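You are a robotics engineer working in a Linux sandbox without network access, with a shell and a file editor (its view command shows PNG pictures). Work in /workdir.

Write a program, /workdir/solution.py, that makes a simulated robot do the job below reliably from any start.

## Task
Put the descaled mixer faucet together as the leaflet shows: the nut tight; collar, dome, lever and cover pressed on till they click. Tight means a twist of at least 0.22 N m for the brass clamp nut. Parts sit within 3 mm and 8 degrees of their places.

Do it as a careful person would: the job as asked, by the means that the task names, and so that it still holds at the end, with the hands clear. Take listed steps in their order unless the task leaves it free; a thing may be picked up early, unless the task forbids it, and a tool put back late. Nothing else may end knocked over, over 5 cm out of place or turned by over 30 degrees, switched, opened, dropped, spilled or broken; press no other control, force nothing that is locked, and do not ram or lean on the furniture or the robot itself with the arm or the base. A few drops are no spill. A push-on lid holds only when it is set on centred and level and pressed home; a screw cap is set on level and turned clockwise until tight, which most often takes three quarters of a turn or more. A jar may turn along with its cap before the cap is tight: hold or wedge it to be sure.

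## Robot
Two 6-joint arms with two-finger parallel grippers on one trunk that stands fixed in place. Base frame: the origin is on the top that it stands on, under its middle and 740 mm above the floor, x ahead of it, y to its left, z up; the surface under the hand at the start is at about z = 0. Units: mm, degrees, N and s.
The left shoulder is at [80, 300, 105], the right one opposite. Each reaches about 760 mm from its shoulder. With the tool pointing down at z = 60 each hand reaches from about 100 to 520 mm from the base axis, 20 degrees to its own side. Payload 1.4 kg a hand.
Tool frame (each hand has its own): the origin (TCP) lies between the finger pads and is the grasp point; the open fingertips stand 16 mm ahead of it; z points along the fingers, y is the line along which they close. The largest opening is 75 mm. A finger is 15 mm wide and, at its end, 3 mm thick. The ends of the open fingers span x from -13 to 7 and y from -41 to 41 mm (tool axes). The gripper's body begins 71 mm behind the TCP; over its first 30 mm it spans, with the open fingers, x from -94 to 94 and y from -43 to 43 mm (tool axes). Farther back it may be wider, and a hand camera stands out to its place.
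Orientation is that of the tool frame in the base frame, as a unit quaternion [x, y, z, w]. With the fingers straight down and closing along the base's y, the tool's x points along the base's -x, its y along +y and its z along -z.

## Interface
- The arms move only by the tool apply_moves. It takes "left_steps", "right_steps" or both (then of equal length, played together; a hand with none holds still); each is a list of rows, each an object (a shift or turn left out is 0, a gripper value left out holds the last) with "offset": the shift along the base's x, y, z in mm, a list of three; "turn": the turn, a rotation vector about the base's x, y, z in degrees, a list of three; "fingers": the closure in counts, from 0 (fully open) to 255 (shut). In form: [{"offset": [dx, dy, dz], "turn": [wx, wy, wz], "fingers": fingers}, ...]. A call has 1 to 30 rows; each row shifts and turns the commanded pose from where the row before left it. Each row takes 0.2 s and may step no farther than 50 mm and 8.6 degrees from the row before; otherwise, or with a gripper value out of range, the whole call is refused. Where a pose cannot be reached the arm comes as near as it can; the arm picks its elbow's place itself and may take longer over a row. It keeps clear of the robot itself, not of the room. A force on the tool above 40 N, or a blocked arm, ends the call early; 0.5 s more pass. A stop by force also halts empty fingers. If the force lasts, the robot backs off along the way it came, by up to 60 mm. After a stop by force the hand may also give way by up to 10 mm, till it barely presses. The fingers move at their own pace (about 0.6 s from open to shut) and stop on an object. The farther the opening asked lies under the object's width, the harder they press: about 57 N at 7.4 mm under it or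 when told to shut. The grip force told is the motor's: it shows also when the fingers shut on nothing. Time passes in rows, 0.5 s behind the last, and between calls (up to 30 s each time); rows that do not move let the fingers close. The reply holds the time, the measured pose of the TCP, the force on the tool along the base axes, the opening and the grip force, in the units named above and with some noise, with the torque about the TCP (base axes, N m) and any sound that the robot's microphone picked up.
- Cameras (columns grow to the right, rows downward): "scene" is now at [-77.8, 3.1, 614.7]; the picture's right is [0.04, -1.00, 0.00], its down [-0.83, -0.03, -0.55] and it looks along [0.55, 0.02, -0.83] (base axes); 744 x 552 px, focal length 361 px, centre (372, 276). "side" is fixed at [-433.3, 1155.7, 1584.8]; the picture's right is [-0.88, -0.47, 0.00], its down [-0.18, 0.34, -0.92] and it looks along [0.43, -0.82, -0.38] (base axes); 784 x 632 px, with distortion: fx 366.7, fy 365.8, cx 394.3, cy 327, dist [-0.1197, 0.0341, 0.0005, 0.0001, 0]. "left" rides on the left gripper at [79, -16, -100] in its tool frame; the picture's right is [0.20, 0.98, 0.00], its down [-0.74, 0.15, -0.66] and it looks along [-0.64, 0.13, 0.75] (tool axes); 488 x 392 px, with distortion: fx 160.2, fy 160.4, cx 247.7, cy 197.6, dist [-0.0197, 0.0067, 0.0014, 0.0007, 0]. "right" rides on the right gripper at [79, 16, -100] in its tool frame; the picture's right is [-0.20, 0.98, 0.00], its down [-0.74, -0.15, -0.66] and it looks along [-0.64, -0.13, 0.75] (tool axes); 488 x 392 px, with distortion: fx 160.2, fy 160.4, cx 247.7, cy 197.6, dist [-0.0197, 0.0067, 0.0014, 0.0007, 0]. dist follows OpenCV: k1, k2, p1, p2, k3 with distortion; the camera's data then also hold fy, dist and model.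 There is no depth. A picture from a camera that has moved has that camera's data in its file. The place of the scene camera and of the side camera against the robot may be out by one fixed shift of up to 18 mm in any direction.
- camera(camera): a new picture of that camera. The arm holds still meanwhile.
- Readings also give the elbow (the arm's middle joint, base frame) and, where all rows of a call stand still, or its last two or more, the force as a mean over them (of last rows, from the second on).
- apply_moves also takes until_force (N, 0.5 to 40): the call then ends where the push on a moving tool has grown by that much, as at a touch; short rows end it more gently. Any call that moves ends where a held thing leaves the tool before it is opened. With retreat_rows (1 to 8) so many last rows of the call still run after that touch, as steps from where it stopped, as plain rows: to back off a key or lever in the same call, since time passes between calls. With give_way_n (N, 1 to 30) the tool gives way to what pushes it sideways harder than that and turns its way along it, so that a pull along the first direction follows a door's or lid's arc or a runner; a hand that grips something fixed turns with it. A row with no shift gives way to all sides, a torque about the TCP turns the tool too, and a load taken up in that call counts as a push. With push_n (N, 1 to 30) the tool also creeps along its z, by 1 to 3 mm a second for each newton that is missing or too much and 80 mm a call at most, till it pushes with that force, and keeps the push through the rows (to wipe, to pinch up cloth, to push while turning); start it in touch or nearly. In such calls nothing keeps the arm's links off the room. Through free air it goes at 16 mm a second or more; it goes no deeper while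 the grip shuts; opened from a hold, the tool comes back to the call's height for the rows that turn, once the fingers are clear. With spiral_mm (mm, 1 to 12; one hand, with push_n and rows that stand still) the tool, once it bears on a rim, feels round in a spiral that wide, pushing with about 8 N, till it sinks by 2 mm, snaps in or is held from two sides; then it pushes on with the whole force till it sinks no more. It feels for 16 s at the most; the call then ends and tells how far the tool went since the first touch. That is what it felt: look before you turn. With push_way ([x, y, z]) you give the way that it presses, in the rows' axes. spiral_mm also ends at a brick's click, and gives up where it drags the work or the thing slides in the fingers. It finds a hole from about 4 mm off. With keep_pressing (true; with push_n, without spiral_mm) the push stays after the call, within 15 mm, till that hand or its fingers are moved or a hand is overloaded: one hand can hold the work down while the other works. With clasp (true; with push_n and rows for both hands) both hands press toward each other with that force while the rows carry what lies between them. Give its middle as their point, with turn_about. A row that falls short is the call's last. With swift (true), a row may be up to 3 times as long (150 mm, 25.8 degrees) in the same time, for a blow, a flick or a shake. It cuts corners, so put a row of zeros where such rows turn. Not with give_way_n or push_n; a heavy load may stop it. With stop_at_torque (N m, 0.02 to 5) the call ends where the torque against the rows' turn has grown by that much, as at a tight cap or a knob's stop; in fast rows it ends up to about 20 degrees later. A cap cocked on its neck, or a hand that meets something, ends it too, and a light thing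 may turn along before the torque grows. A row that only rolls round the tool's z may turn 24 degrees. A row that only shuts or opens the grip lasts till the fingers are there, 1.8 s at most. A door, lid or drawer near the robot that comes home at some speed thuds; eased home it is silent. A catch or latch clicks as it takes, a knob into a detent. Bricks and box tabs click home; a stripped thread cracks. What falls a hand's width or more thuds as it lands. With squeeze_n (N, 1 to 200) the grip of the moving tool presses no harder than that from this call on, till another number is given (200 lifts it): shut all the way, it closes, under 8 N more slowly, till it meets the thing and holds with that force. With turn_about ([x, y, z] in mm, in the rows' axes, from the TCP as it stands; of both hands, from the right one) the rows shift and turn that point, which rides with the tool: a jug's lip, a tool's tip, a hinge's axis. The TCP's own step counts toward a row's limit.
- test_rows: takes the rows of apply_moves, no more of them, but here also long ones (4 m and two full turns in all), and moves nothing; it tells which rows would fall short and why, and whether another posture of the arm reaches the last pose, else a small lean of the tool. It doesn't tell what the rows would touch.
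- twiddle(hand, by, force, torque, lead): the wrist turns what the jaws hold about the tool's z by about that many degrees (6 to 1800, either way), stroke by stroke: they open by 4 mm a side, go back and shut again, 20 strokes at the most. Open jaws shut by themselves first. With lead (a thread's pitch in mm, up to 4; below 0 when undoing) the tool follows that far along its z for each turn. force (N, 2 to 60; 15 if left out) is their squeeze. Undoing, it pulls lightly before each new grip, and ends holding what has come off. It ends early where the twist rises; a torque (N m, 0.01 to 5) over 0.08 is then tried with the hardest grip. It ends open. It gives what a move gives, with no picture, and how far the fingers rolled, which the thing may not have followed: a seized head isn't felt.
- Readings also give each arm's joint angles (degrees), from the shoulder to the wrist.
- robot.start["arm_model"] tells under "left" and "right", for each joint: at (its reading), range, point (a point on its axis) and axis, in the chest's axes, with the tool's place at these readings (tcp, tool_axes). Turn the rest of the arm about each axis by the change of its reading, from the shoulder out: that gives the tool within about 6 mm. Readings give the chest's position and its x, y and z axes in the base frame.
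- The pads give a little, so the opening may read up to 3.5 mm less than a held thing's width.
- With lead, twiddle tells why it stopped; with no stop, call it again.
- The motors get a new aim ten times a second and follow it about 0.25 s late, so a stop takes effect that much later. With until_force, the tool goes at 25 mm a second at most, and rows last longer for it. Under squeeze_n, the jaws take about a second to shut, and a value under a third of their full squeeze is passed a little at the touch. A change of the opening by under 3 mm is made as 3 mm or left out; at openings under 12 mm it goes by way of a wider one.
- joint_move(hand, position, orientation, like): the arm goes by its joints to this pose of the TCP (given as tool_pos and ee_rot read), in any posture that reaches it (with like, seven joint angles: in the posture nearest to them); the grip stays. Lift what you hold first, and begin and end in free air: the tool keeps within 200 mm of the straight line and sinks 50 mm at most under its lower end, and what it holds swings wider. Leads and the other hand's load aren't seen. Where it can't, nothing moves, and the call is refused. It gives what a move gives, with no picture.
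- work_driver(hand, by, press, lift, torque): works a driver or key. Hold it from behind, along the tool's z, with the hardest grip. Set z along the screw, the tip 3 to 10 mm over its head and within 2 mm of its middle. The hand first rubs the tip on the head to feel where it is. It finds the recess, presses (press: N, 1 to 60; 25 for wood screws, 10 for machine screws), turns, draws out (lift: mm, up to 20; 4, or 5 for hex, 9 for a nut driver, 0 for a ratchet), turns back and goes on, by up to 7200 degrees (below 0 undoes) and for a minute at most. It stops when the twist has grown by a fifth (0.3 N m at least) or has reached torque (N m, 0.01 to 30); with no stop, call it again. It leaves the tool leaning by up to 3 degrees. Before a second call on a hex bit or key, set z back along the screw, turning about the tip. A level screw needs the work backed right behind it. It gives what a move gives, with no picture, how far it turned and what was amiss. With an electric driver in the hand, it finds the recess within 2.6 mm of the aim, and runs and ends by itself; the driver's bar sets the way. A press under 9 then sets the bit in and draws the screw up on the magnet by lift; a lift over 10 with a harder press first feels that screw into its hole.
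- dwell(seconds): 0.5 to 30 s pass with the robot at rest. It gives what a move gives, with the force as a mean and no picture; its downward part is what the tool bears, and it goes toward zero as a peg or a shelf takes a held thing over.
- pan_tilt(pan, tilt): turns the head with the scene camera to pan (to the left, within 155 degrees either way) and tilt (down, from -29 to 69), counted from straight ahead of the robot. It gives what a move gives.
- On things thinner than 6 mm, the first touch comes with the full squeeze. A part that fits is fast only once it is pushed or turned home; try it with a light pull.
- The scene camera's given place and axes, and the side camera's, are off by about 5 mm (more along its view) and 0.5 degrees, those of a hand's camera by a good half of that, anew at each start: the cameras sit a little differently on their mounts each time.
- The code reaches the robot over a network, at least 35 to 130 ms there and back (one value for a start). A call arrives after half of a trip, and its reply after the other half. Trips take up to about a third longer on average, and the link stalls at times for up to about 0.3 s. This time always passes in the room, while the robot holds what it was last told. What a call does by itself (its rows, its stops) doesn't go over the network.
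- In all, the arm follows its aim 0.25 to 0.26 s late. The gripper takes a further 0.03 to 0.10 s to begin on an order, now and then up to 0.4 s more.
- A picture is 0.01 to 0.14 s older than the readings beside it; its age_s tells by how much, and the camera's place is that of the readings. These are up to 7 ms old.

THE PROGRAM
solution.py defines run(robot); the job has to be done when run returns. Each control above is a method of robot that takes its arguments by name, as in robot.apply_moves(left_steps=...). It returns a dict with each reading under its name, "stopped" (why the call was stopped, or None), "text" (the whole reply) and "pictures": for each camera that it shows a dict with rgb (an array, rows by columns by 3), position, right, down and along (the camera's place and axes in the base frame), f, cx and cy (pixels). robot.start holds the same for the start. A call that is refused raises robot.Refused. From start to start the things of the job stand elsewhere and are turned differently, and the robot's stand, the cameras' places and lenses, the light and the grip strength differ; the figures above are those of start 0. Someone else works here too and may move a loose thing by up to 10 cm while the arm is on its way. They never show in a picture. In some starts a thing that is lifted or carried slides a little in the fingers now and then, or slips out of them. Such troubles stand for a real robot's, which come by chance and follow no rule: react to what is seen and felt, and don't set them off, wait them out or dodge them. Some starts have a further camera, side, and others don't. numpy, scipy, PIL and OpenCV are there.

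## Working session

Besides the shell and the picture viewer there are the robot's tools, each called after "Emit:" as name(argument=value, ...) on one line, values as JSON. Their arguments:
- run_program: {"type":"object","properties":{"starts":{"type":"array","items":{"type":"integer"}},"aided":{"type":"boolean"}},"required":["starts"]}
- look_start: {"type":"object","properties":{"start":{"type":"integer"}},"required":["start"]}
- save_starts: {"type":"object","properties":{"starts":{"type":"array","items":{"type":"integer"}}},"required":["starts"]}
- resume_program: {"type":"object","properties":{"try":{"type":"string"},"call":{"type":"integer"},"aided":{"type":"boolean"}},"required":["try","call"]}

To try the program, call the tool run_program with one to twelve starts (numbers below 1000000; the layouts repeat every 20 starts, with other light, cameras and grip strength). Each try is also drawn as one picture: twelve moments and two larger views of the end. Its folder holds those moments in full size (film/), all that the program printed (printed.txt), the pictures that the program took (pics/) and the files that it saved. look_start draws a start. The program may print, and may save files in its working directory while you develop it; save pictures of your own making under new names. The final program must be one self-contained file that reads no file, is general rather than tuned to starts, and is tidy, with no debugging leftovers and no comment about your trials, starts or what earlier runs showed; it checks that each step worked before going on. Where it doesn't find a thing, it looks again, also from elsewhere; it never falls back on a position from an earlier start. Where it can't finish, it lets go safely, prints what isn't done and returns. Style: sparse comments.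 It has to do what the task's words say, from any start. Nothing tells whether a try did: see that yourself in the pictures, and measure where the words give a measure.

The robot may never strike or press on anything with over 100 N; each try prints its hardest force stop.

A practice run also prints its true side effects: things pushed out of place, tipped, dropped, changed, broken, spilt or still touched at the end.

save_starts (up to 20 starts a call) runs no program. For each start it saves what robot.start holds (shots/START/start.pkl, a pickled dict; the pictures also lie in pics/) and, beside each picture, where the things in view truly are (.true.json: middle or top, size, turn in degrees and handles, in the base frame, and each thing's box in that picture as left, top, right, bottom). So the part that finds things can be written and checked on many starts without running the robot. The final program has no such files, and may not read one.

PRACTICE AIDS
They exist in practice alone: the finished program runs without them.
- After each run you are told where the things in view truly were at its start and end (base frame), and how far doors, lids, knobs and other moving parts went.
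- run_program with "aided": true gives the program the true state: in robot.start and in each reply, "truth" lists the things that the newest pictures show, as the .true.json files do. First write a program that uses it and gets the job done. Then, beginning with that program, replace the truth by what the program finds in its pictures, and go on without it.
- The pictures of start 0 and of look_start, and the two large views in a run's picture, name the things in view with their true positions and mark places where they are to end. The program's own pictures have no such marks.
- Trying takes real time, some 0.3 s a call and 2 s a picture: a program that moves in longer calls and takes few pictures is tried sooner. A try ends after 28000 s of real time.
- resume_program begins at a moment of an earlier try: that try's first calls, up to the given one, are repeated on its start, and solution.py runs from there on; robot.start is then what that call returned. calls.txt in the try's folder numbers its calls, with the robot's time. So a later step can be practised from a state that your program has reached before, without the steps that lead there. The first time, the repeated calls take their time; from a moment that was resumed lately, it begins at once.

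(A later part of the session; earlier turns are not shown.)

```bash
cd /workdir; cat src/e_arm.py src/f_scene.py
```

```text
# ---------------------------------------------------------------- moving

JOINTS = [0, 1, 3, 4, 5, 6]
WRIST = 3
STIFFNESS = np.radians([80, 80, 80, 10, 10, 10])


class Linkage(Thing):
    """An arm's six joints; its states are the errors of their readings."""

    def __init__(self, world, model, chest):
        self.rest, self.range = np.array(model["at"])[JOINTS], np.array(model["range"])[JOINTS]
        self.points, self.axes = np.array(model["point"])[JOINTS] + chest, unit(np.array(model["axis"])[JOINTS])
        self.end = frame(np.array(model["tcp"]) + chest, Rotation.from_matrix(np.array(model["tool_axes"]).T).as_matrix())
        self.q = self.rest
        root = Thing(world, "root", spread=(2, 2, 0.7, 0.1, 0.1, 0.1))
        super().__init__(world, "joints", parent=root, T=np.zeros(6), spread=(1.5, 0.9, 0.7, 2.8, 2.5, 2))

    def forward(self, q):
        """The tool's pose, and the tool's shift and turn for a degree of each joint."""
        T, axes, points = np.eye(4), [], []
        for axis, point, angle in zip(self.axes, self.points, q - self.rest):
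            axes.append(T[:3, :3] @ axis)
            points.append(carry(T, point))
            turn = rot(axis * angle)
            T = T @ frame(point - turn @ point, turn)
        T = T @ self.end
        return T, np.vstack([np.radians(np.cross(axes, T[:3, 3] - np.array(points))).T, np.array(axes).T])

    def solve(self, T, q):
        for _ in range(30):
            at, jacobian = self.forward(q)
            miss = np.r_[T[:3, 3] - at[:3, 3], rotvec(T[:3, :3] @ at[:3, :3].T)]
            if abs(miss).max() < 0.005:
                return q
            step = np.linalg.solve(jacobian.T @ jacobian + 1e-4 * np.eye(6), jacobian.T @ miss)
            q = q + step / max(1.0, abs(step).max() / 20)
        return None

    def margin(self, q):
        return -np.inf if q is None else np.minimum(q - self.range[:, 0], self.range[:, 1] - q).min()

    def pose(self):
        return self.parent.pose() @ self.forward(self.q + self.T)[0]

    def own_twists(self):
        T, jacobian = self.forward(self.q + self.T)
        turn = np.radians(jacobian[3:])
        return np.vstack([jacobian[:3] + np.cross(T[:3, 3], turn.T).T, turn])

    def correct(self, step):
        self.T = self.T + step


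def viewpoint(picture):
    axes = np.array([picture["right"], picture["down"], picture["along"]]).T
    return frame(picture["position"], Rotation.from_matrix(axes).as_matrix())


class Arm:
    WOBBLE = np.array([0.7, 0.7, 0.7, 0.22, 0.22, 0.22])

    def __init__(self, robot, world, side):
        self.robot, self.world, self.side, self.sign = robot, world, side, 1 if side == "left" else -1
        self.links = Linkage(world, robot.start["arm_model"][side], np.array(robot.start["chest position"]))
        self.tool = Thing(world, "tool", parent=self.links, spread=self.WOBBLE)
        self.palm = Thing(world, "palm", parent=self.tool, T=frame(PAD))
        self.home = leaning([290, 320 * self.sign, 210], 0, 20)
        self.read(robot.start)
        self.mount = inverse(self.links.pose()) @ viewpoint(robot.start["pictures"][side])
        self.camera = Thing(world, "camera", [Hull(box(-16, 16, -16, 16, -28, 2))], self.tool, self.mount, (2.6, 0.3))
        self.command, self.way, self.seen_from, self.clicked = self.links.q, np.zeros(6), self.links.pose(), False
        # Per joint: the bias and the half width of its dead band.
        self.play = np.c_[np.zeros(6), [0.5, 1.3, 1.15, 1.2, 0.75, 0.7]]
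        self.play_cov = np.tile(np.diag([0.3, 0.05]), (6, 1, 1))

    def find_fingertips(self, shots):
        """Tells the camera's place on its mount from the open fingers, which alone are dark in all these pictures."""
        shot = Shot(dict(self.robot.start["pictures"][self.side], rgb=np.max([shot.rgb for shot in shots], 0)), self.camera)
        whole, ys = self.tool.shape, self.opening / 2 * np.array([1, -1])
        self.tool.shape = [finger(FINGERTIP, y, look=DARK, spacing=1.2, floor=-3) for y in ys]
        self.world.match([shot], [self.tool], 0.6, [self.pose()], (9, 5, 3, 2))
        self.tool.shape = whole

    def read(self, reply):
        self.reply = reply
        told = {name: np.array(reply[f"{self.side}_{name}"])
                for name in ("tool_pos", "joint angles", "opening", "ft_force", "moment")}
        q = told["joint angles"][JOINTS]
        T, jacobian = self.links.forward(q)
        self.links.q = q + np.linalg.pinv(jacobian[:3]) @ (told["tool_pos"] - T[:3, 3])
        self.opening, self.force, self.moment = float(told["opening"]), told["ft_force"], told["moment"]
        ys = max(self.opening, 0.1) / 2 * np.array([1, -1])
        self.tool.shape = [finger(FINGER, y, swell=1.5) for y in ys] + [Hull(box(-85, 10, -50, 50, -160, -68))]

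    def shoot(self):
        """A picture. What the joints' errors don't explain fades as the arm moves on."""
        picture = self.robot.camera(camera=self.side)["pictures"][self.side]
        q = self.links.solve(viewpoint(picture) @ inverse(self.mount), self.links.q)
        self.links.q = self.links.q if q is None else q
        distance, angle = apart(self.links.pose(), self.seen_from)
        kept, states = 0.97 * np.exp(-distance / 150 - angle / 40), self.tool.states
        self.tool.T = nudge(kept * np.r_[self.tool.T[:3, 3], rotvec(self.tool.T[:3, :3])])
        self.world.cov[states] *= kept
        self.world.cov[:, states] *= kept
        self.tool.doubt(self.WOBBLE * np.sqrt(1 - kept ** 2))
        self.seen_from = self.links.pose()
        return Shot(picture, self.camera)

    def joints_for(self, pose):
        """The readings at which the tool truly has this pose, or None."""
        near = self.links.rest + [self.radial(pose[:3, 3]), 0, 0, -20, 0, 0]
        q = self.links.solve(inverse(self.links.parent.pose()) @ pose @ inverse(self.tool.T), near)
        return None if q is None else q - self.links.T

    def eased(self, pose):
        """The pose, leaned outward about the pads as far as keeps the wrist off its stop."""
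        pads, axis = carry(pose, PAD), rot([0, 0, self.radial(pose[:3, 3])]) @ [0, -1, 0]
        for _ in range(8):
            q = self.joints_for(pose)
            lack = 12 if q is None else q[WRIST] + 3 - self.links.range[WRIST, 1]
            if lack < 0.3:
                break
            pose = frame(pads, rot(lack / 2.5 * axis)) @ frame(-pads) @ pose
        return pose

    def pose(self):
        return self.tool.pose()

    def radial(self, p):
        return bearing(np.asarray(p)[:2] - self.links.points[0, :2])

    def room(self, *poses):
        """The least distance of a joint from its stop, over these poses."""
        return min(self.links.margin(self.joints_for(pose)) for pose in poses)

    def bulk(self, opening):
        """Points in the tool frame that fill the fingers, and the rest of the hand."""
        sections = np.array(FINGER)[::-1]
        fingers = []
        for z in np.linspace(15.5, -71, 9):
            x0, x1, depth = (np.interp(z, sections[:, 0], sections[:, k]) for k in (1, 2, 3))
            fingers += [lattice(x0, x1, s * opening / 2, s * (opening / 2 + depth), z, z) for s in (1, -1)]
        camera = carry(self.camera.T, lattice(-15, 15, -15, 15, -28, 2))
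        stalk = np.linspace(self.camera.T[:3, 3], [-15, 0, -140], 9)
        return np.vstack(fingers), np.vstack([lattice(-95, 10, -46, 46, -101, -70), lattice(-76, -14, -31, 31, -200, -101), camera, stalk])

    def rows(self, commands):
        rows, before = [], self.links.forward(self.command)[0]
        for q in commands:
            T = self.links.forward(q)[0]
            rows.append((T[:3, 3] - before[:3, 3], rotvec(T[:3, :3] @ before[:3, :3].T)))
            before = T
        return rows

    def would_reach(self, poses):
        path = [self.joints_for(self.eased(pose)) for pose in poses]
        if any(q is None for q in path):
            return False
        rows = [{"offset": list(shift), "turn": list(turn)} for shift, turn in self.rows(path)]
        return "every row is in reach" in self.robot.test_rows(**{self.side + "_steps": rows})["text"]

    def send(self, rows, **options):
        """Plays the rows. Gives whether they ran to their end."""
        for first in range(0, len(rows), 30):
            self.read(self.robot.apply_moves(**{self.side + "_steps": rows[first:first + 30]}, **options))
            for sound in re.findall("snap|click|pop", "".join(re.findall("heard:.*", self.reply["text"]))):
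                self.clicked = sound != "pop"
            if self.reply["stopped"] or "out of reach" in self.reply["text"]:
                return False
        return True

    def command_joints(self, commands, rest=3, **options):
        rows = []
        for shift, turn in self.rows(commands):
            n = int(max(np.linalg.norm(shift) / 49, np.linalg.norm(turn) / 8.5)) + 1
            rows += [{"offset": list(shift / n), "turn": list(turn / n)}] * n
        finished = self.send(rows + [{}] * rest, **options)
        self.command = np.array(commands[-1])
        if not finished:
            self.rebase()
        if "left the tool" in str(self.reply["stopped"]):
            raise Setback(f"the {self.side} hand lost what it held")
        return finished

    def rebase(self):
        """After a stop, the robot goes on from where the arm stands."""
        self.command, self.way = self.links.q, np.zeros(6)
        self.play[:, 0] = 0
        self.play_cov[:, 0, 0] += 1

    def follow(self, path, free=True, **options):
        """Takes the joints along the path, leading each by its dead band. Free moves teach the bands."""
        at, command, commands = self.links.q.copy(), self.command, []
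        moved, travel = np.zeros(6, bool), abs(path[-1] - self.links.q).max()
        for q in path:
            moving = abs(q - at) > 0.06
            self.way, at = np.where(moving, np.sign(q - at), self.way), np.where(moving, q, at)
            command = np.where(moving, q + self.play[:, 0] + self.way * self.play[:, 1], command)
            commands.append(np.clip(command, *(self.links.range + [0.3, -0.3]).T))
            moved |= moving
        finished = self.command_joints(commands, **options)
        if free and self.reply["stopped"]:
            raise Setback(f"the {self.side} hand met something")
        if free and finished:
            self.learn(at, moved & (command == commands[-1]), travel)
        return finished

    def learn(self, aim, moved, travel):
        self.play_cov[:, 0, 0] += 0.003 + min(0.2, (travel / 60) ** 2)
        self.play_cov[:, 1, 1] += 0.001 + min(0.05, (travel / 150) ** 2)
        if abs(aim - self.links.q).max() > 6:
            self.rebase()
            return
        for j in np.flatnonzero(moved):
            h, cov, miss = np.array([1, self.way[j]]), self.play_cov[j], aim[j] - self.links.q[j]
            cov[0, 0] += max(0, abs(miss) - 0.8) ** 2
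            gain = cov @ h / (h @ cov @ h + 0.03)
            self.play[j] = np.clip(self.play[j] + gain * miss, [-5, 0.2], [5, 2.5])
            cov -= np.outer(gain, h @ cov)

    def line(self, poses, step):
        """Joint readings along straight lines through the poses."""
        path, start = [], self.pose()
        for end in poses:
            distance, angle = apart(start, end)
            for k in np.linspace(0, 1, int(max(distance / step, angle / min(6, step / 2))) + 2)[1:]:
                path.append(self.joints_for(self.eased(blend(start, end, k))))
                if path[-1] is None:
                    raise Setback(f"the {self.side} hand can't get there")
            start = end
        return path

    def move(self, *poses, step=28, **options):
        return self.follow(self.line(poses, step), **options)

    def settle(self, pose, within=0.6, step=8, plumb=0.5):
        """Moves to the pose again until the pads are near enough; plumb weighs their miss in height."""
        for _ in range(5):
            self.move(pose, step=step)
            if np.linalg.norm((carry(self.pose(), PAD) - carry(pose, PAD)) * [1, 1, plumb]) < within:
                break

    def push(self, point, force, torque=0.0):
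        """Presses straight down at the point, and twists, by winding up the joints' springs."""
        T, jacobian = self.links.forward(self.links.q + self.links.T)
        down = -force * UP
        moment = np.cross(point - self.pose()[:3, 3], down) / 1000 + torque * UP
        wind = (np.degrees(jacobian[:3].T @ down) / 1000 + jacobian[3:].T @ moment) / STIFFNESS
        self.way = np.clip(wind / 0.5, -1, 1)
        goal = np.clip(self.links.q + self.play[:, 0] + wind + self.way * self.play[:, 1], *(self.links.range + [0.3, -0.3]).T)
        return self.command_joints(np.linspace(self.command, goal, 4)[1:], rest=2)

    def grip(self, opening, squeeze=200):
        self.send([{"fingers": float(np.clip(255 * (1 - opening / 75), 0, 255))}], squeeze_n=squeeze)


# ---------------------------------------------------------------- the scene

class Part(Thing):
    """Its parent is nothing while it lies about, then a palm, then the faucet's body."""

    def __init__(self, world, kind):
        super().__init__(world, kind.name, kind.shape(GREY))
        self.kind = kind
        self.astray = self.seen = self.fast = self.done = False
        self.gape = kind.width + 14 if kind.aside else min(75, kind.width + 28)
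        eyes = np.array([(300.0, 200, 150), (-300, 200, -150), (0, -300, 20)])
        corners = [piece.corners[::3] for piece in self.shape if isinstance(piece, Hull)]
        self.cloud = np.vstack([edges_of(self.shape, eye)[::4, :3] for eye in eyes] + corners)

    def fills(self, opening):
        return -min(5, self.kind.width / 2) < opening - self.kind.width < 2.5

    def grasp(self, arm, heading, lean):
        at, kind = self.pose(), self.kind
        hold = kind.hold if abs(at[2, 3] - kind.lies) < 3 else max(kind.hold, 7.5)
        return at @ leaning([0, 0, hold], heading - bearing(at[:3, 0]), lean) @ frame([0, arm.sign * kind.aside, 0] - PAD)

    def drooping(self, pose):
        """The pose in which it lies when it is off its prop."""
        edge = np.array([self.kind.width / 2, 0, 0])
        return pose @ frame(edge, rot([0, 13, 0])) @ frame(-edge)


class Scene:
    """Where everything is: finds things, and moves the hands freely among them."""

    def __init__(self, robot):
        self.robot, self.world = robot, World()
        self.arms = [Arm(robot, self.world, side) for side in ("right", "left")]
        self.body = Thing(self.world, "faucet body", body_shape())
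        self.trays = {name: Thing(self.world, name + " tray", tray_shape(look))
                      for name, look in (("yellow", YELLOW), ("orange", ORANGE))}
        self.parts = [Part(self.world, kind) for kind in STEPS]
        self.props = {part: Thing(self.world, "prop", [Hull(box(*part.kind.prop), swell=-4)])
                      for part in self.parts if part.kind.prop}
        self.anchors = [self.body, *self.trays.values()]
        self.ground = [*self.trays.values(), *self.props.values()]
        for thing in [self.body] + self.ground + self.parts:
            thing.T, thing.present = upright(yaw=180), False

    def other(self, arm):
        return self.arms[arm is self.arms[0]]

    def held(self, arm):
        return [part for part in self.parts if part.parent is arm.palm]

    def faucet(self):
        return [self.body] + [part for part in self.parts if part.parent is self.body]

    # Moving among things

    def clear(self, arm, pose, opening, margin, ignore=(), absent=(), berth=7):
        """Whether the hand, with what it holds, is free at this pose. The fingers may touch what is ignored."""
        away = [thing for each in (arm, *absent) for thing in (each.tool, each.camera)]
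        fingers, hand = (carry(pose, points) for points in arm.bulk(opening))
        held, faucet = self.held(arm), self.faucet()
        near = np.vstack([fingers] + [carry(pose @ arm.palm.T @ part.T, part.cloud) for part in held])
        for thing in self.world.things:
            if thing.present and thing.shape and thing not in away + held:
                wide = berth if thing in faucet else 7
                if thing.holds(hand, max(margin, wide)) or thing not in ignore and thing.holds(near, max(margin, wide - 7)):
                    return False
        return hand[:, 2].min() > 12 + margin / 2

    def passable(self, arm, start, way, margin):
        ends, least = (start, way[-1]), min(1.5, arm.links.margin(arm.links.q) - 1)
        for a, b in zip([start] + way, way):
            for k in np.linspace(0, 1, int(max(np.divide(apart(a, b), (20, 10)))) + 2)[1:]:
                pose = arm.eased(blend(a, b, k))
                free = min(apart(pose, end)[0] for end in ends)
                if arm.room(pose) < least or free > 12 and not self.clear(arm, pose, arm.opening, min(margin, 0.3 * free - 2)):
                    return False
        return True

    def travel(self, arm, goal):
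        """Moves to the goal by the lowest free way. An idle hand that bars all ways steps aside."""
        start, other = arm.pose(), self.other(arm)
        ways = [[goal]]
        for height in np.arange(max(start[2, 3], goal[2, 3]), 310, 25):
            for shares in ((0, 1), (0.3, 1), (0, 0.7), (0.3, 0.7), (0.5,), (0,)):
                vias = [blend(start, goal, k) for k in shares]
                ways.append([raised(via, height - via[2, 3]) for via in vias] + [goal])
        ways += [[start @ frame([0, y, -60]), goal] for y in (0, 50, -50)]
        movable = not self.held(other) and min(apart(other.pose(), other.home)[0], apart(goal, arm.home)[0]) > 30
        for margin, way in product((18,) if movable else (18, 11, 6), ways):
            if self.passable(arm, start, way, margin) and arm.would_reach(way):
                return arm.move(*way)
        if not movable:
            raise Setback(f"the {arm.side} hand finds no free way")
        self.withdraw(other)
        return self.travel(arm, goal)

    def withdraw(self, arm):
        if apart(arm.pose(), arm.home)[0] > 25:
            self.travel(arm, arm.home)

    # Finding things

    def look(self, arm, anchors):
        """A picture, in which the anchors fix the camera's pose."""
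        shot = arm.shoot()
        for thing in anchors:
            shot.met[thing] = thing.present and self.world.match([shot], self.loaded(thing), 0.54)
            if thing.present and not shot.met[thing]:
                arm.tool.doubt(2.5 * arm.WOBBLE * self.in_view(shot, thing, thing.pose()))
                shot.met[thing] = self.locate_anchor(shot, thing, thing.pose()[:2, 3], 120)
        return shot

    def in_view(self, shot, anchor, pose):
        return shot.shows(shot.project(carry(pose, UP * (90 if anchor is self.body else 0)), shot.camera.pose()), 40)

    def loaded(self, anchor):
        return [anchor] + [part for part in self.parts if part.done and part.parent is anchor]

    def locate(self, shot, thing, centre, span):
        """Searches one picture for the thing. Gives the share of its outline that was met, or 0."""
        return (self.locate_part if isinstance(thing, Part) else self.locate_anchor)(shot, thing, centre, span)

    def locate_anchor(self, shot, thing, centre, span):
        poses = shot.search(thing.shape, [*centre, 0], span, 12, bearing(thing.pose()[:3, 0]) + np.arange(-90, 90, 10))
        poses = [pose for pose in [thing.pose()] * thing.present + poses if self.in_view(shot, thing, pose)][:4]
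        things = self.loaded(thing)
        if not poses:
            return 0
        return self.world.match([shot], things, 0.4 if things[1:] else 0.5, poses, COARSE,
                                anew=(30, 30, 0.1, 0.03, 0.03, 10), sure=0.5)

    def locate_part(self, shot, part, centre, span):
        def vacant(pose):
            others = [other.pose() for other in self.parts if other.present and other is not part]
            return np.hypot(*(pose - self.body.pose())[:2, 3]) > 35 and all(apart(pose, other)[0] > 28 for other in others)

        def plausible():
            near = [guess for guess in guesses if apart(guess, part.pose())[0] < 15 and kind.fix == "key"]
            return vacant(part.pose()) and (not near or apart(near[0], part.pose())[1] < 30)

        kind, yaw, guesses = part.kind, bearing(part.pose()[:3, 0]), []
        hub = [piece for piece in part.shape if isinstance(piece, Tube) or isinstance(piece, Rim) and piece.r > 5]
        for level in (kind.lies, SLAB) if part.astray else (kind.lies,):
            for pose in [pose for pose in shot.search(hub, [*centre, level], span, 3, [yaw]) if vacant(pose)][:3]:
                if kind.fix == "key":
                    pose = shot.rib_pose(part.shape, pose)
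                elif kind.prop:
                    turns = [pose @ upright(yaw=turn) for turn in range(0, 360, 4)]
                    pose, = shot.best(part.shape, turns, lattice(-2, 2, -2, 2, 0, 0, 2), 1)
                guesses += self.rests(part, pose, shot.camera.pose()[:3, 3])
        return self.world.match([shot], [part], 0.12 + kind.shows / 2, guesses, anew=(8, 8, 0.3, 0.2, 0.2, 8),
                                sure=kind.shows, allowed=plausible)

    def floor(self, point):
        for thing, half, height in [(self.body, (70, 100), SLAB)] + [(tray, (135, 120), TRAY) for tray in self.trays.values()]:
            if thing.present and (abs(carry(inverse(thing.pose()), point)[:2]) < half).all():
                return height
        return 0

    def rests(self, part, pose, eye):
        """The ways in which a part can lie that is seen like this from the eye."""
        if not part.astray:
            return [pose]
        floor, ray = self.floor(pose[:3, 3]), (pose[:3, 3] - eye) / (pose[2, 3] - eye[2])
        poses = [frame((z - pose[2, 3]) * ray) @ pose for z in ({floor, part.kind.lies} if floor == TRAY else {floor})]
        return poses + [part.drooping(pose) for pose in poses if part.kind.prop]

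    def go_and_see(self, arm, point, swings=(0, 30, -30, 60, -60)):
        """Brings the hand's camera over the point. Gives whether it could."""
        for swing in swings:
            for lean in (6, 16, 26, 36):
                heading = arm.radial(point) + swing
                pose = leaning(carry(upright(*point, 0, heading), [25 - 4.8 * lean, 0, 195]), heading, lean)
                if arm.room(pose) > 3 and self.clear(arm, pose, 75, 12) and arm.would_reach([pose]):
                    self.travel(arm, pose)
                    return True
        return False

    def find(self, things, centre, span, rounds=3):
        """Looks around the centre, from ever other places, until all the things are seen."""
        for swings in ((0, 30, -30, 60, -60), (45, 70), (-45, -70))[:rounds]:
            for offset in ((0, 0), (0, -0.55), (0, 0.55), (-0.45, 0)):
                point = centre + span * np.array(offset)
                arm = self.arms[int(point[1] > 0)]
                if self.go_and_see(arm, point, swings):
                    shot = self.look(arm, [anchor for anchor in self.anchors if anchor not in things])
                    for thing in things:
                        shot.met[thing] = self.locate(shot, thing, centre, span)
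                    note("find", None, [shot], joints=arm.links.T)
                    things = [thing for thing in things if not shot.met[thing]]
                    if not things:
                        return
        raise Setback(f"the {things[0].name} is nowhere to be seen")

    def survey(self):
        ahead, shots = np.array([330.0, 0.0]), {}
        for arm in self.arms:
            arm.move(leaning(arm.pose()[:3, 3] + [-20, 0, 70], heading_of(arm.pose()), 16))
            shots[arm] = [Shot(self.robot.start["pictures"][arm.side], arm.camera), arm.shoot()]
        self.find([self.body], ahead, 300)
        for arm in self.arms:
            self.go_and_see(arm, self.body.pose()[:2, 3] + [0, 70 * arm.sign])
            shots[arm].append(self.look(arm, [self.body]))
            arm.find_fingertips(shots[arm])
            note("tie", None, shots[arm][-1:], joints=arm.links.T, mount=arm.camera.T[:3, 3] - arm.mount[:3, 3])
        for (name, tray), arm in zip(self.trays.items(), self.arms):
            self.find([tray], ahead + [0, 290 * arm.sign], 350)
            parts = [part for part in self.parts if part.kind.tray == name]
            for part in parts:
                part.T = upright(*tray.pose()[:2, 3], yaw=180)
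            with suppress(Setback):
                self.find(parts, tray.pose()[:2, 3], 170, 1)
        for part, prop in self.props.items():
            if part.present:
                prop.put(self.trays[part.kind.tray], part.pose(), (0, 0))
```

```bash
cd /workdir; cat dev/z_dev.py dev/main1.py dev/main7.py; sed -n 143,182p runs/031_start255/log.txt | cut -c1-220
```

```text
# ================= development only
import pickle, time, traceback, os
np.set_printoptions(precision=1, suppress=True, linewidth=220)
DEV = dict(n=0, job=None, log=None, truth={}, calls=[], t0=time.time())
def truth_pose(t):
    n=t['name']; T=upright(t['centre'][0],t['centre'][1],t['foot_top_z'][0],t['yaw']-90)
    return T@upright({'swivel spout':-70.5,'mixer lever':-33,'blue mixer cartridge':-1.5}.get(n,0))
class Recorder:
    def __init__(s, robot): s._r=robot; s.start=robot.start; s.Refused=robot.Refused; s.note(robot.start)
    def note(s, r):
        if r.get('truth'):
            for n in {t['name'] for t in r['truth']}:
                new=[t for t in r['truth'] if t['name']==n]; old=DEV['truth'].get(n,[])
                if 'ring' in n and len(new)==1 and old: old=sorted(old,key=lambda t:np.linalg.norm(np.subtract(t['centre'],new[0]['centre'])))[-1:]; new+=[t for t in old if t['centre']!=new[0]['centre']]
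                DEV['truth'][n]=new
    def __getattr__(s, name):
        def call(**kw):
            r=getattr(s._r,name)(**kw); s.note(r)
            DEV['calls'].append((name,kw,{k:(v if k!='pictures' else {c:dict(p,rgb=cv2.imencode('.png',p['rgb'])[1]) for c,p in v.items() if name=='camera'}) for k,v in r.items()}))
            if name not in('test_rows','camera'):
                extra=[l for l in r['text'].split('\n') if l.strip() and 'joints allow' not in l and not l.startswith(('left_','right_','chest','head pan','time','stops so far'))]
                if r.get('stopped') or extra: say('   ',name,'stopped:',r.get('stopped'),'|',' '.join(extra)[:260])
            return r
        return call
def say(*a): print(*a,file=DEV['log'],flush=True)
def overlay(shot,things,sc=2):
    w=shot.camera.world; B=w.blockers(shot); im=(255*(shot.rgb/255.)**.8).astype(np.uint8); C=shot.camera.pose()
    im=cv2.resize(im,None,fx=sc,fy=sc,interpolation=cv2.INTER_CUBIC)
    for t in things:
        for u in np.round((shot.trace(t.shape,t.pose(),C,B)[1]+.5)*sc-.5).astype(int): im[u[1],u[0]]=(255,0,255) if t.parent is None else (0,255,255)
    return im[::-1,::-1]
def true_of(thing):
    ts=[t for n,l in DEV['truth'].items() if thing.name in n for t in l]
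    return min(ts,key=lambda t:np.linalg.norm(truth_pose(t)[:3,3]-thing.pose()[:3,3])) if ts else None
def short(n): return {'white glide ring':'WR','black seal ring':'BR','faucet body':'body'}.get(n,n[:4])
def note(tag,part=None,shots=None,**kw):
    job=DEV['job']; s=f"[{DEV.get('base',0)+len(DEV['calls'])}] {tag}"
    if part is not None:
        near=job.body.present and np.hypot(*job.standing(part)[:2,3])<40
        T=job.standing(part) if near else part.pose(); s+=f" {short(part.name)} {'on' if near else 'at'} {T[:3,3]} t{tilt(T):.1f} y{bearing(T[:3,0]):.1f}"
        if part.parent is not None and part.parent.name=='palm' and shots:
            x=inverse(frame(PAD))@part.parent.T; s+=f" palm {x[:3,3].round().astype(int)}{rotvec(x[:3,:3]).round().astype(int)}"
        t=true_of(part)
        if t and shots:
            P=truth_pose(t)
            if near and 'faucet body' in DEV['truth']: P=inverse(truth_pose(DEV['truth']['faucet body'][0]))@P
            s+=f" TRUE {P[:3,3].round().astype(int)} t{t['tilt']} y{bearing(P[:3,0]):.0f}"
    if shots:
        for x in shots:
            s+=' |'
            for t,v in getattr(x,'met',{}).items():
                if v or t is part or t is job.body: s+=f" {short(t.name)}{v:.2f}".replace('0.','.')
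                if part is None and v and true_of(t):
                    P=truth_pose(true_of(t)); d=np.r_[t.pose()[:3,3]-P[:3,3],wrap(bearing(t.pose()[:3,0])-bearing(P[:3,0]))].round().astype(int)
                    s+='('+','.join(map(str,d[:3 if hasattr(t,'kind') and t.kind.turn is None else 4]))+')'
        DEV['n']+=1; s+=f" #{DEV['n']}"
        cv2.imwrite(f"v{DEV['n']:03d}.jpg",np.hstack([overlay(x,[t for t in job.world.things if t.present and t.shape and t.name not in('tool','camera','prop')]) for x in shots])[:,:,::-1],[1,92])
    say(s,*[f"{k}={np.round(v,2 if abs(np.asarray(v)).max()<1 else 1) if not isinstance(v,str) else v}" for k,v in kw.items()])
def checkpoint(job,name):
    w=job.world; ix={id(t):k for k,t in enumerate(w.things)}
    plain=lambda o:{k:v for k,v in vars(o).items() if isinstance(v,(np.ndarray,float,int,bool,str)) and k not in('cloud','gape')}
    st=dict(cov=w.cov,things=[(None if t.parent is None else ix[id(t.parent)],plain(t)) for t in w.things],arms=[plain(a) for a in job.arms],job=(job.arms.index(job.worker),job.heading,job.lean,job.taken),start=DEV['start'],truth=DEV['truth'])
    pickle.dump(st,open(f"ck_{name}.pkl",'wb')); say('CHECKPOINT',name,'call',DEV.get('base',0)+len(DEV['calls']),'cpu',round(time.process_time()))
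def resume(robot,path):
    st=pickle.load(open('/workdir/runs/'+path,'rb')); DEV['start']=robot.start=st['start']; DEV['truth']=st['truth']; job=DEV['job']=Job(robot); w=job.world; w.cov=st['cov']
    for t,(p,d) in zip(w.things,st['things']): vars(t).update(d); t.parent=None if p is None else w.things[p]
    r=robot.dwell(seconds=0.5); k,job.heading,job.lean,job.taken=st['job']; job.worker=job.arms[k]
    for a,d in zip(job.arms,st['arms']): vars(a).update(d); a.read(r)
    for p in job.parts:
        if p.parent is not None: p.shape=p.kind.shape()
    return job
def run(robot):
    DEV['log']=open('log.txt','w'); rec=Recorder(robot)
    try:
        DEV['start']=dict(robot.start); RES=globals().get('RESUME')
        if RES: DEV['base']=RES[1]
        job=DEV['job']=resume(rec,RES[0]) if RES else Job(rec); main(job)
    except Exception:
        say(traceback.format_exc()); print(traceback.format_exc()[-150:])
    say('wall',round(time.time()-DEV['t0']),'cpu',round(time.process_time()))
    pickle.dump((DEV['start'],DEV['calls']),open('calls.pkl','wb'))
def main(job): job.work()
def main(job):
    s=int(os.getcwd().split('start')[-1]); p=job.parts[2]; old=job.swivel
    if s%3==0:
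        p.kind=replace(p.kind,turn=-55+(8 if s%2 else -8))
        def swivel(part): part.kind=replace(part.kind,turn=-55); old(part)
        job.swivel=swivel
    job.work()
[593] gripped leve at [354.5 195.7   3.8] t0.0 y-178.0 opening=37.0
[595] lifted leve at [351.  197.9  60.1] t0.9 y-179.5 palm [0 0 0][0 0 0] TRUE [337 201  60] t1 y-178 | #90 met=0.45 opening=37.0
CHECKPOINT 9a call 597 cpu 74
[599] align leve on [  0.8   1.4 216.1] t0.9 y0.3 palm [0 0 1][0 0 0] TRUE [  2   1 216] t1 y1 | body.58 | body.61 #91 met=0.5 opening=37.0
[605] align leve on [  1.1   1.8 208.6] t0.3 y0.4 palm [0 0 1][0 0 0] TRUE [  4   2 210] t0 y1 | body.58 | body.62 #92 met=0.5 opening=37.0
[617] depth leve on [ -1.9   0.8 196.9] t0.3 y-0.1 palm [0 0 1][0 0 0] TRUE [  0   0 198] t0 y-0 | body.58 | body.64 #93 met=0.5 opening=37.0
[617] BLOCKED leve on [ -1.9   0.8 196.9] t0.3 y-0.1
[620] align leve on [ -2.3   0.4 212.3] t0.9 y-0.1 palm [0 0 1][0 0 0] TRUE [  0   0 213] t1 y-0 | body.59 | body.62 #94 met=0.5 opening=37.0
[623] align leve on [ -1.7  -0.8 209.8] t0.3 y0.2 palm [-1  1  1][0 0 0] TRUE [  1  -2 211] t0 y1 | body.57 | body.63 #95 met=0.49 opening=37.0
[635] depth leve on [ -0.4   0.5 198.4] t0.5 y0.0 palm [-1  1  1][0 0 0] TRUE [  1   0 199] t0 y1 | body.60 | body.64 #96 met=0.5 opening=37.0
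[638] depth leve on [ -0.8   1.6 198. ] t1.1 y0.1 palm [-1  1  1][0 0 0] TRUE [  1   1 198] t1 y1 | body.61 | body.65 #97 met=0.52 opening=37.0
[641] depth leve on [ -1.2   2.  197.6] t1.7 y0.0 palm [-1  0  1][0 0 0] TRUE [  1   2 198] t1 y1 | body.59 | body.65 #98 met=0.52 opening=37.0
[641] BLOCKED leve on [ -1.2   2.  197.6] t1.7 y0.0
[644] align leve on [ -0.6   2.7 209.6] t1.7 y-0.1 palm [-1  1  1][0 0 0] TRUE [  1   2 210] t2 y-0 | body.58 | body.64 #99 met=0.48 opening=37.0
[647] align leve on [  0.5  -0.5 210.1] t0.1 y-0.0 palm [-1  1  1][0 0 0] TRUE [  3  -1 211] t0 y-0 | body.59 | body.64 #100 met=0.5 opening=37.0
[658] depth leve on [  0.5   0.4 199.1] t0.0 y-0.0 palm [-1  1  1][0 0 0] TRUE [  2   1 200] t0 y-0 | body.58 | body.65 #101 met=0.5 opening=37.0
[661] depth leve on [ -0.3   0.6 198.6] t0.9 y0.1 palm [-1  1  1][0 0 0] TRUE [  3   0 200] t1 y-0 | body.61 | body.65 #102 met=0.5 opening=37.0
[664] depth leve on [ -0.3   0.8 198.8] t1.4 y0.1 palm [-1  1  1][0 0 0] TRUE [  2   1 199] t1 y-0 | body.59 | body.65 #103 met=0.51 opening=37.0
[664] BLOCKED leve on [ -0.3   0.8 198.8] t1.4 y0.1
[667] align leve on [ -0.2   0.4 210.4] t1.1 y0.0 palm [-1  1  1][0 0 0] TRUE [  3   0 211] t1 y-0 | body.59 | body.64 #104 met=0.49 opening=37.0
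[670] align leve on [  0.   -0.2 210. ] t0.2 y0.0 palm [-1  1  1][0 0 0] TRUE [  3  -1 211] t0 y-0 | body.59 | body.64 #105 met=0.49 opening=37.0
[683] depth leve on [ -0.4   0.1 198.7] t0.0 y-0.0 palm [-1  1  1][0 0 0] TRUE [  3   0 200] t0 y-0 | body.59 | body.65 #106 met=0.5 opening=37.0
[686] depth leve on [ -0.3   0.2 198.8] t0.9 y-0.0 palm [-1  1  1][0 0 0] TRUE [  3   0 200] t1 y-0 | body.60 | body.65 #107 met=0.51 opening=37.0
[689] depth leve on [ -0.3   0.3 198.8] t1.6 y-0.0 palm [-1  1  1][0 0 0] TRUE [  3  -1 199] t1 y-0 | body.59 | body.64 #108 met=0.51 opening=37.0
[689] BLOCKED leve on [ -0.3   0.3 198.8] t1.6 y-0.0
[692] align leve on [  0.   -0.5 209.7] t1.4 y-0.0 palm [-1  1  1][0 0 0] TRUE [  3  -1 211] t1 y-0 | body.59 | body.63 #109 met=0.5 opening=37.0
[695] align leve on [ -0.2  -0.4 209.7] t0.1 y-0.1 palm [-1  1  1][0 0 0] TRUE [  3  -1 211] t0 y-0 | body.59 | body.63 #110 met=0.48 opening=37.0
[707] depth leve on [ -0.5  -0.2 198.4] t0.4 y0.1 palm [-1  1  1][0 0 0] TRUE [  2  -1 199] t0 y1 | body.61 | body.64 #111 met=0.51 opening=37.0
[710] depth leve on [ -0.8   0.8 198. ] t0.9 y0.1 palm [-1  1  1][0 0 0] TRUE [  1   0 198] t1 y1 | body.61 | body.64 #112 met=0.52 opening=37.0
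[713] depth leve on [ -1.9   1.7 197.3] t1.8 y0.2 palm [-1  1  1][0 0 0] TRUE [  0   1 197] t2 y1 | body.59 | body.65 #113 met=0.51 opening=37.0
[713] BLOCKED leve on [ -1.9   1.7 197.3] t1.8 y0.2
[716] align leve on [ -1.4   2.  210.3] t1.7 y0.1 palm [-1  1  1][0 0 0] TRUE [  1   1 210] t2 y1 | body.60 | body.63 #114 met=0.47 opening=37.0
[719] align leve on [ -0.7  -0.4 210.4] t0.3 y0.1 palm [-1  1  2][0 0 0] TRUE [  2  -1 212] t0 y1 | body.59 | body.64 #115 met=0.5 opening=37.0
[730] depth leve on [ -0.3  -1.  198.6] t0.3 y0.0 palm [-1  1  1][0 0 0] TRUE [  3  -1 200] t0 y-0 | body.59 | body.65 #116 met=0.5 opening=37.0
[733] depth leve on [  0.4  -0.7 198.8] t0.9 y-0.1 palm [-1  1  2][0 0 0] TRUE [  3  -1 199] t1 y-0 | body.60 | body.63 #117 met=0.51 opening=37.0
[736] depth leve on [ -2.7   1.2 185.6] t0.9 y0.2 palm [-1  1  2][0 0 0] TRUE [  0   1 186] t1 y1 | body.58 | body.65 #118 met=0.55 opening=37.0
[738] pressed n=5 z=201.7 force=10.0
[739] pressed n=12 z=200.4 force=16.3
    apply_moves stopped: None | heard: snap
[740] pressed n=18 z=196.6 force=21.4
```

```bash
cd /workdir; sed -n 168,208p runs/031_start259/log.txt | cut -c1-200; echo; sed -n 178,203p runs/031_start260/log.txt | cut -c1-200; echo; sed -n 178,193p runs/031_start257/log.txt | cut -c1-200
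```

```text
[734] released leve on [ -0.5   0.1 182.3] t0.4 y-0.9 TRUE [  0   1 183] t0 y-1 | body.61 | body.60 #96 met=0.45 fast=1 lean=-166.2
CHECKPOINT 9 call 734 cpu 85
[735] plan cove at [247.4  45.4   4. ] t0.0 y-180.0 arm=left heading=-63.7 lean=46.0 post=-59.2 room=35.2
[741] approach cove at [239.   42.4   3.9] t0.0 y-180.0 TRUE [228  42   4] t0 y-180 | oran.72 #97 met=0.9
[748] approach cove at [238.   40.4   3.9] t0.0 y180.0 TRUE [228  42   4] t0 y-180 | oran.62 #98 met=0.74
[755] gripped cove at [238.   40.4   3.9] t0.0 y180.0 opening=20.7
[757] lifted cove at [232.9  46.5  66.7] t0.5 y179.8 palm [1 0 0][0 0 0] TRUE [223  47  67] t1 y179 | #99 met=0.47 opening=20.7
CHECKPOINT 10a call 759 cpu 88
[761] align cove on [  7.8  -4.3 232.4] t0.8 y1.0 palm [ 0  0 -1][0 0 0] TRUE [  9  -5 232] t2 y-2 | body.56 | body.61 #100 met=0.85 opening=20.7
[769] align cove on [  0.3  -0.2 221.6] t0.3 y0.9 palm [ 0  0 -1][0 0 0] TRUE [  4   1 221] t1 y-2 | body.00 | body.62 #101 met=0.86 opening=20.7
[783] pressed n=5 z=231.2 force=0.2
[784] pressed n=12 z=228.4 force=14.9
    apply_moves stopped: stopped in row 5 (left hand): the arm was blocked; the commanded pose is now the measured one | stopped in row 5 (left hand): the arm was blocked; the commanded pose is now th
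[787] pressed n=18 z=232.7 force=1.0
    apply_moves stopped: stopped in row 8 (left hand): the arm was blocked; the commanded pose is now the measured one | stopped in row 8 (left hand): the arm was blocked; the commanded pose is now th
[788] pressed n=24 z=230.7 force=1.7
    apply_moves stopped: stopped in row 8 (left hand): the arm was blocked; the commanded pose is now the measured one | stopped in row 8 (left hand): the arm was blocked; the commanded pose is now th
[789] pressed n=29 z=230.8 force=1.5
[790] BLOCKED cove on [  0.4   2.4 213.6] t0.4 y0.7
[799] align cove on [  0.5   2.5 227.5] t0.7 y0.5 palm [ 0  0 -1][0 0 0] TRUE [  1   2 227] t2 y-3 | body.56 | body.62 #102 met=0.88 opening=20.7
[806] align cove on [  4.9  -1.1 221.1] t1.1 y0.7 palm [ 0  0 -1][0 0 0] TRUE [  6  -2 220] t3 y-3 | body.53 | body.61 #103 met=0.87 opening=20.7
[817] pressed n=5 z=231.2 force=1.0
[818] pressed n=12 z=228.0 force=12.0
    apply_moves stopped: stopped in row 5 (left hand): the arm was blocked; the commanded pose is now the measured one | stopped in row 5 (left hand): the arm was blocked; the commanded pose is now th
[821] pressed n=18 z=232.1 force=1.0
    apply_moves stopped: stopped in row 8 (left hand): the arm was blocked; the commanded pose is now the measured one | stopped in row 8 (left hand): the arm was blocked; the commanded pose is now th
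[822] pressed n=24 z=231.2 force=1.3
    apply_moves stopped: stopped in row 8 (left hand): the arm was blocked; the commanded pose is now the measured one | stopped in row 8 (left hand): the arm was blocked; the commanded pose is now th
[823] pressed n=29 z=227.3 force=1.1
[824] BLOCKED cove on [ -1.7   3.8 210.7] t0.5 y1.0
[834] align cove on [ -3.4   3.2 228.1] t4.2 y1.0 palm [-2  0 -3][-2  4  2] TRUE [ -3   3 222] t20 y-8 | body.56 | body.61 #104 met=0.84 opening=20.7
[842] align cove on [  1.8  -0.5 224.5] t0.6 y1.1 palm [-1  0 -3][-2  4  2] TRUE [  3  -1 220] t16 y-8 | body.54 | body.61 #105 met=0.77 opening=20.7
[853] pressed n=5 z=226.9 force=11.4
[854] pressed n=12 z=221.6 force=12.8
    apply_moves stopped: stopped in row 5 (left hand): the arm was blocked; the commanded pose is now the measured one | stopped in row 5 (left hand): the arm was blocked; the commanded pose is now th
[857] pressed n=18 z=225.6 force=2.1
    apply_moves stopped: stopped in row 8 (left hand): the arm was blocked; the commanded pose is now the measured one | heard: snap stopped in row 8 (left hand): the arm was blocked; the commanded po
[858] pressed n=24 z=223.1 force=-1.3
[867] released cove on [ -0.    0.2 208.6] t0.1 y1.1 TRUE [  0   0 209] t0 y-7 | body.54 | body.62 #106 met=0.73 fast=1 lean=182.5
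CHECKPOINT 10 call 867 cpu 99
wall 2834 cpu 99

[775] plan cove at [278.3 190.9   4. ] t0.0 y-180.0 arm=left heading=-46.5 lean=46.0 post=-47.0 room=43.7
[778] approach cove at [278.1 190.5   3.9] t0.0 y-180.0 TRUE [278 192   4] t0 y-180 | oran.72 #103 met=0.86
[781] approach cove at [278.3 190.4   3.8] t0.0 y180.0 TRUE [278 192   4] t0 y-180 | oran.67 #104 met=0.63
[784] gripped cove at [278.3 190.4   3.8] t0.0 y180.0 opening=20.4
[786] lifted cove at [279.  188.9  66.3] t1.5 y179.9 palm [0 0 0][0 0 0] TRUE [278 191  65] t2 y-180 | #105 met=0.63 opening=20.4
CHECKPOINT 10a call 790 cpu 97
[795] align cove on [ -2.6   2.1 233.1] t0.9 y25.7 palm [1 0 0][0 0 0] TRUE [ -2   2 232] t1 y24 | body.54 | body.61 #106 met=0.88 opening=20.4
[802] align cove on [  0.5   0.2 224.1] t0.2 y25.7 palm [0 0 0][0 1 0] TRUE [  1   3 224] t0 y24 | body.00 | body.59 #107 met=0.88 opening=20.4
[810] pressed n=5 z=228.4 force=6.8
[811] pressed n=12 z=226.0 force=15.6
    apply_moves stopped: stopped in row 5 (left hand): the arm was blocked; the commanded pose is now the measured one | stopped in row 5 (left hand): the arm was blocked; the commanded pose is now th
[814] pressed n=18 z=229.4 force=0.2
    apply_moves stopped: stopped in row 8 (left hand): the arm was blocked; the commanded pose is now the measured one | stopped in row 8 (left hand): the arm was blocked; the commanded pose is now th
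[815] pressed n=24 z=229.0 force=1.8
    apply_moves stopped: stopped in row 8 (left hand): the arm was blocked; the commanded pose is now the measured one | stopped in row 8 (left hand): the arm was blocked; the commanded pose is now th
[816] pressed n=29 z=228.6 force=2.0
[817] BLOCKED cove on [ -1.7   1.5 214.1] t0.7 y25.6
[826] align cove on [ -0.9   2.  225.7] t0.1 y25.6 palm [0 0 0][0 1 0] TRUE [ -1   2 225] t3 y24 | body.52 | body.61 #108 met=0.86 opening=20.4
[832] align cove on [ -0.4   0.4 225. ] t0.2 y25.6 palm [0 0 0][0 1 0] TRUE [  0   1 223] t3 y24 | body.52 | body.61 #109 met=0.9 opening=20.4
[838] pressed n=5 z=225.7 force=9.5
[839] pressed n=12 z=221.6 force=16.4
    apply_moves stopped: None | heard: snap
[840] pressed n=18 z=212.3 force=18.1
[846] released cove on [  0.1  -0.2 208.8] t0.2 y25.5 TRUE [  0   0 209] t0 y25 | body.56 | body.61 #110 met=0.77 fast=1 lean=191.9
CHECKPOINT 10 call 846 cpu 105
wall 2899 cpu 105

CHECKPOINT 9 call 665 cpu 92
[666] plan cove at [281.7 145.7   4. ] t0.0 y-180.0 arm=left heading=-64.9 lean=46.0 post=-46.9 room=43.8
[672] approach cove at [281.8 145.9   4. ] t0.0 y-180.0 TRUE [278 142   4] t0 y-180 | oran.75 #104 met=0.95
[676] approach cove at [282.1 145.9   4. ] t0.0 y-180.0 TRUE [278 142   4] t0 y-180 | oran.73 #105 met=0.74
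[679] gripped cove at [282.1 145.9   4. ] t0.0 y-180.0 opening=20.9
[681] lifted cove at [286.  144.8  73.6] t1.8 y180.0 palm [-1  0 -1][0 0 0] TRUE [281 141  72] t2 y-180 | #106 met=0.58 opening=20.9
CHECKPOINT 10a call 683 cpu 96
[685] align cove on [  0.9  -2.2 231.5] t0.7 y11.7 palm [ 0  0 -1][0 0 0] TRUE [  2  -2 230] t1 y12 | body.63 | body.53 #107 met=0.87 opening=20.9
[692] align cove on [  0.1   0.7 223. ] t0.2 y11.5 palm [ 0  0 -1][0 0 0] TRUE [  0   2 221] t1 y12 | body.64 | body.55 #108 met=0.9 opening=20.9
[703] pressed n=5 z=224.1 force=7.5
[704] pressed n=12 z=220.7 force=13.0
    apply_moves stopped: stopped in row 5 (left hand): the arm was blocked; the commanded pose is now the measured one | heard: snap stopped in row 5 (left hand): the arm was blocked; the commanded po
[707] pressed n=18 z=223.9 force=0.4
[716] released cove on [  0.2  -0.1 208.7] t0.2 y11.6 TRUE [  1   0 209] t0 y12 | body.64 | body.55 #109 met=0.78 fast=1 lean=177.7
CHECKPOINT 10 call 716 cpu 100
wall 2422 cpu 100
```

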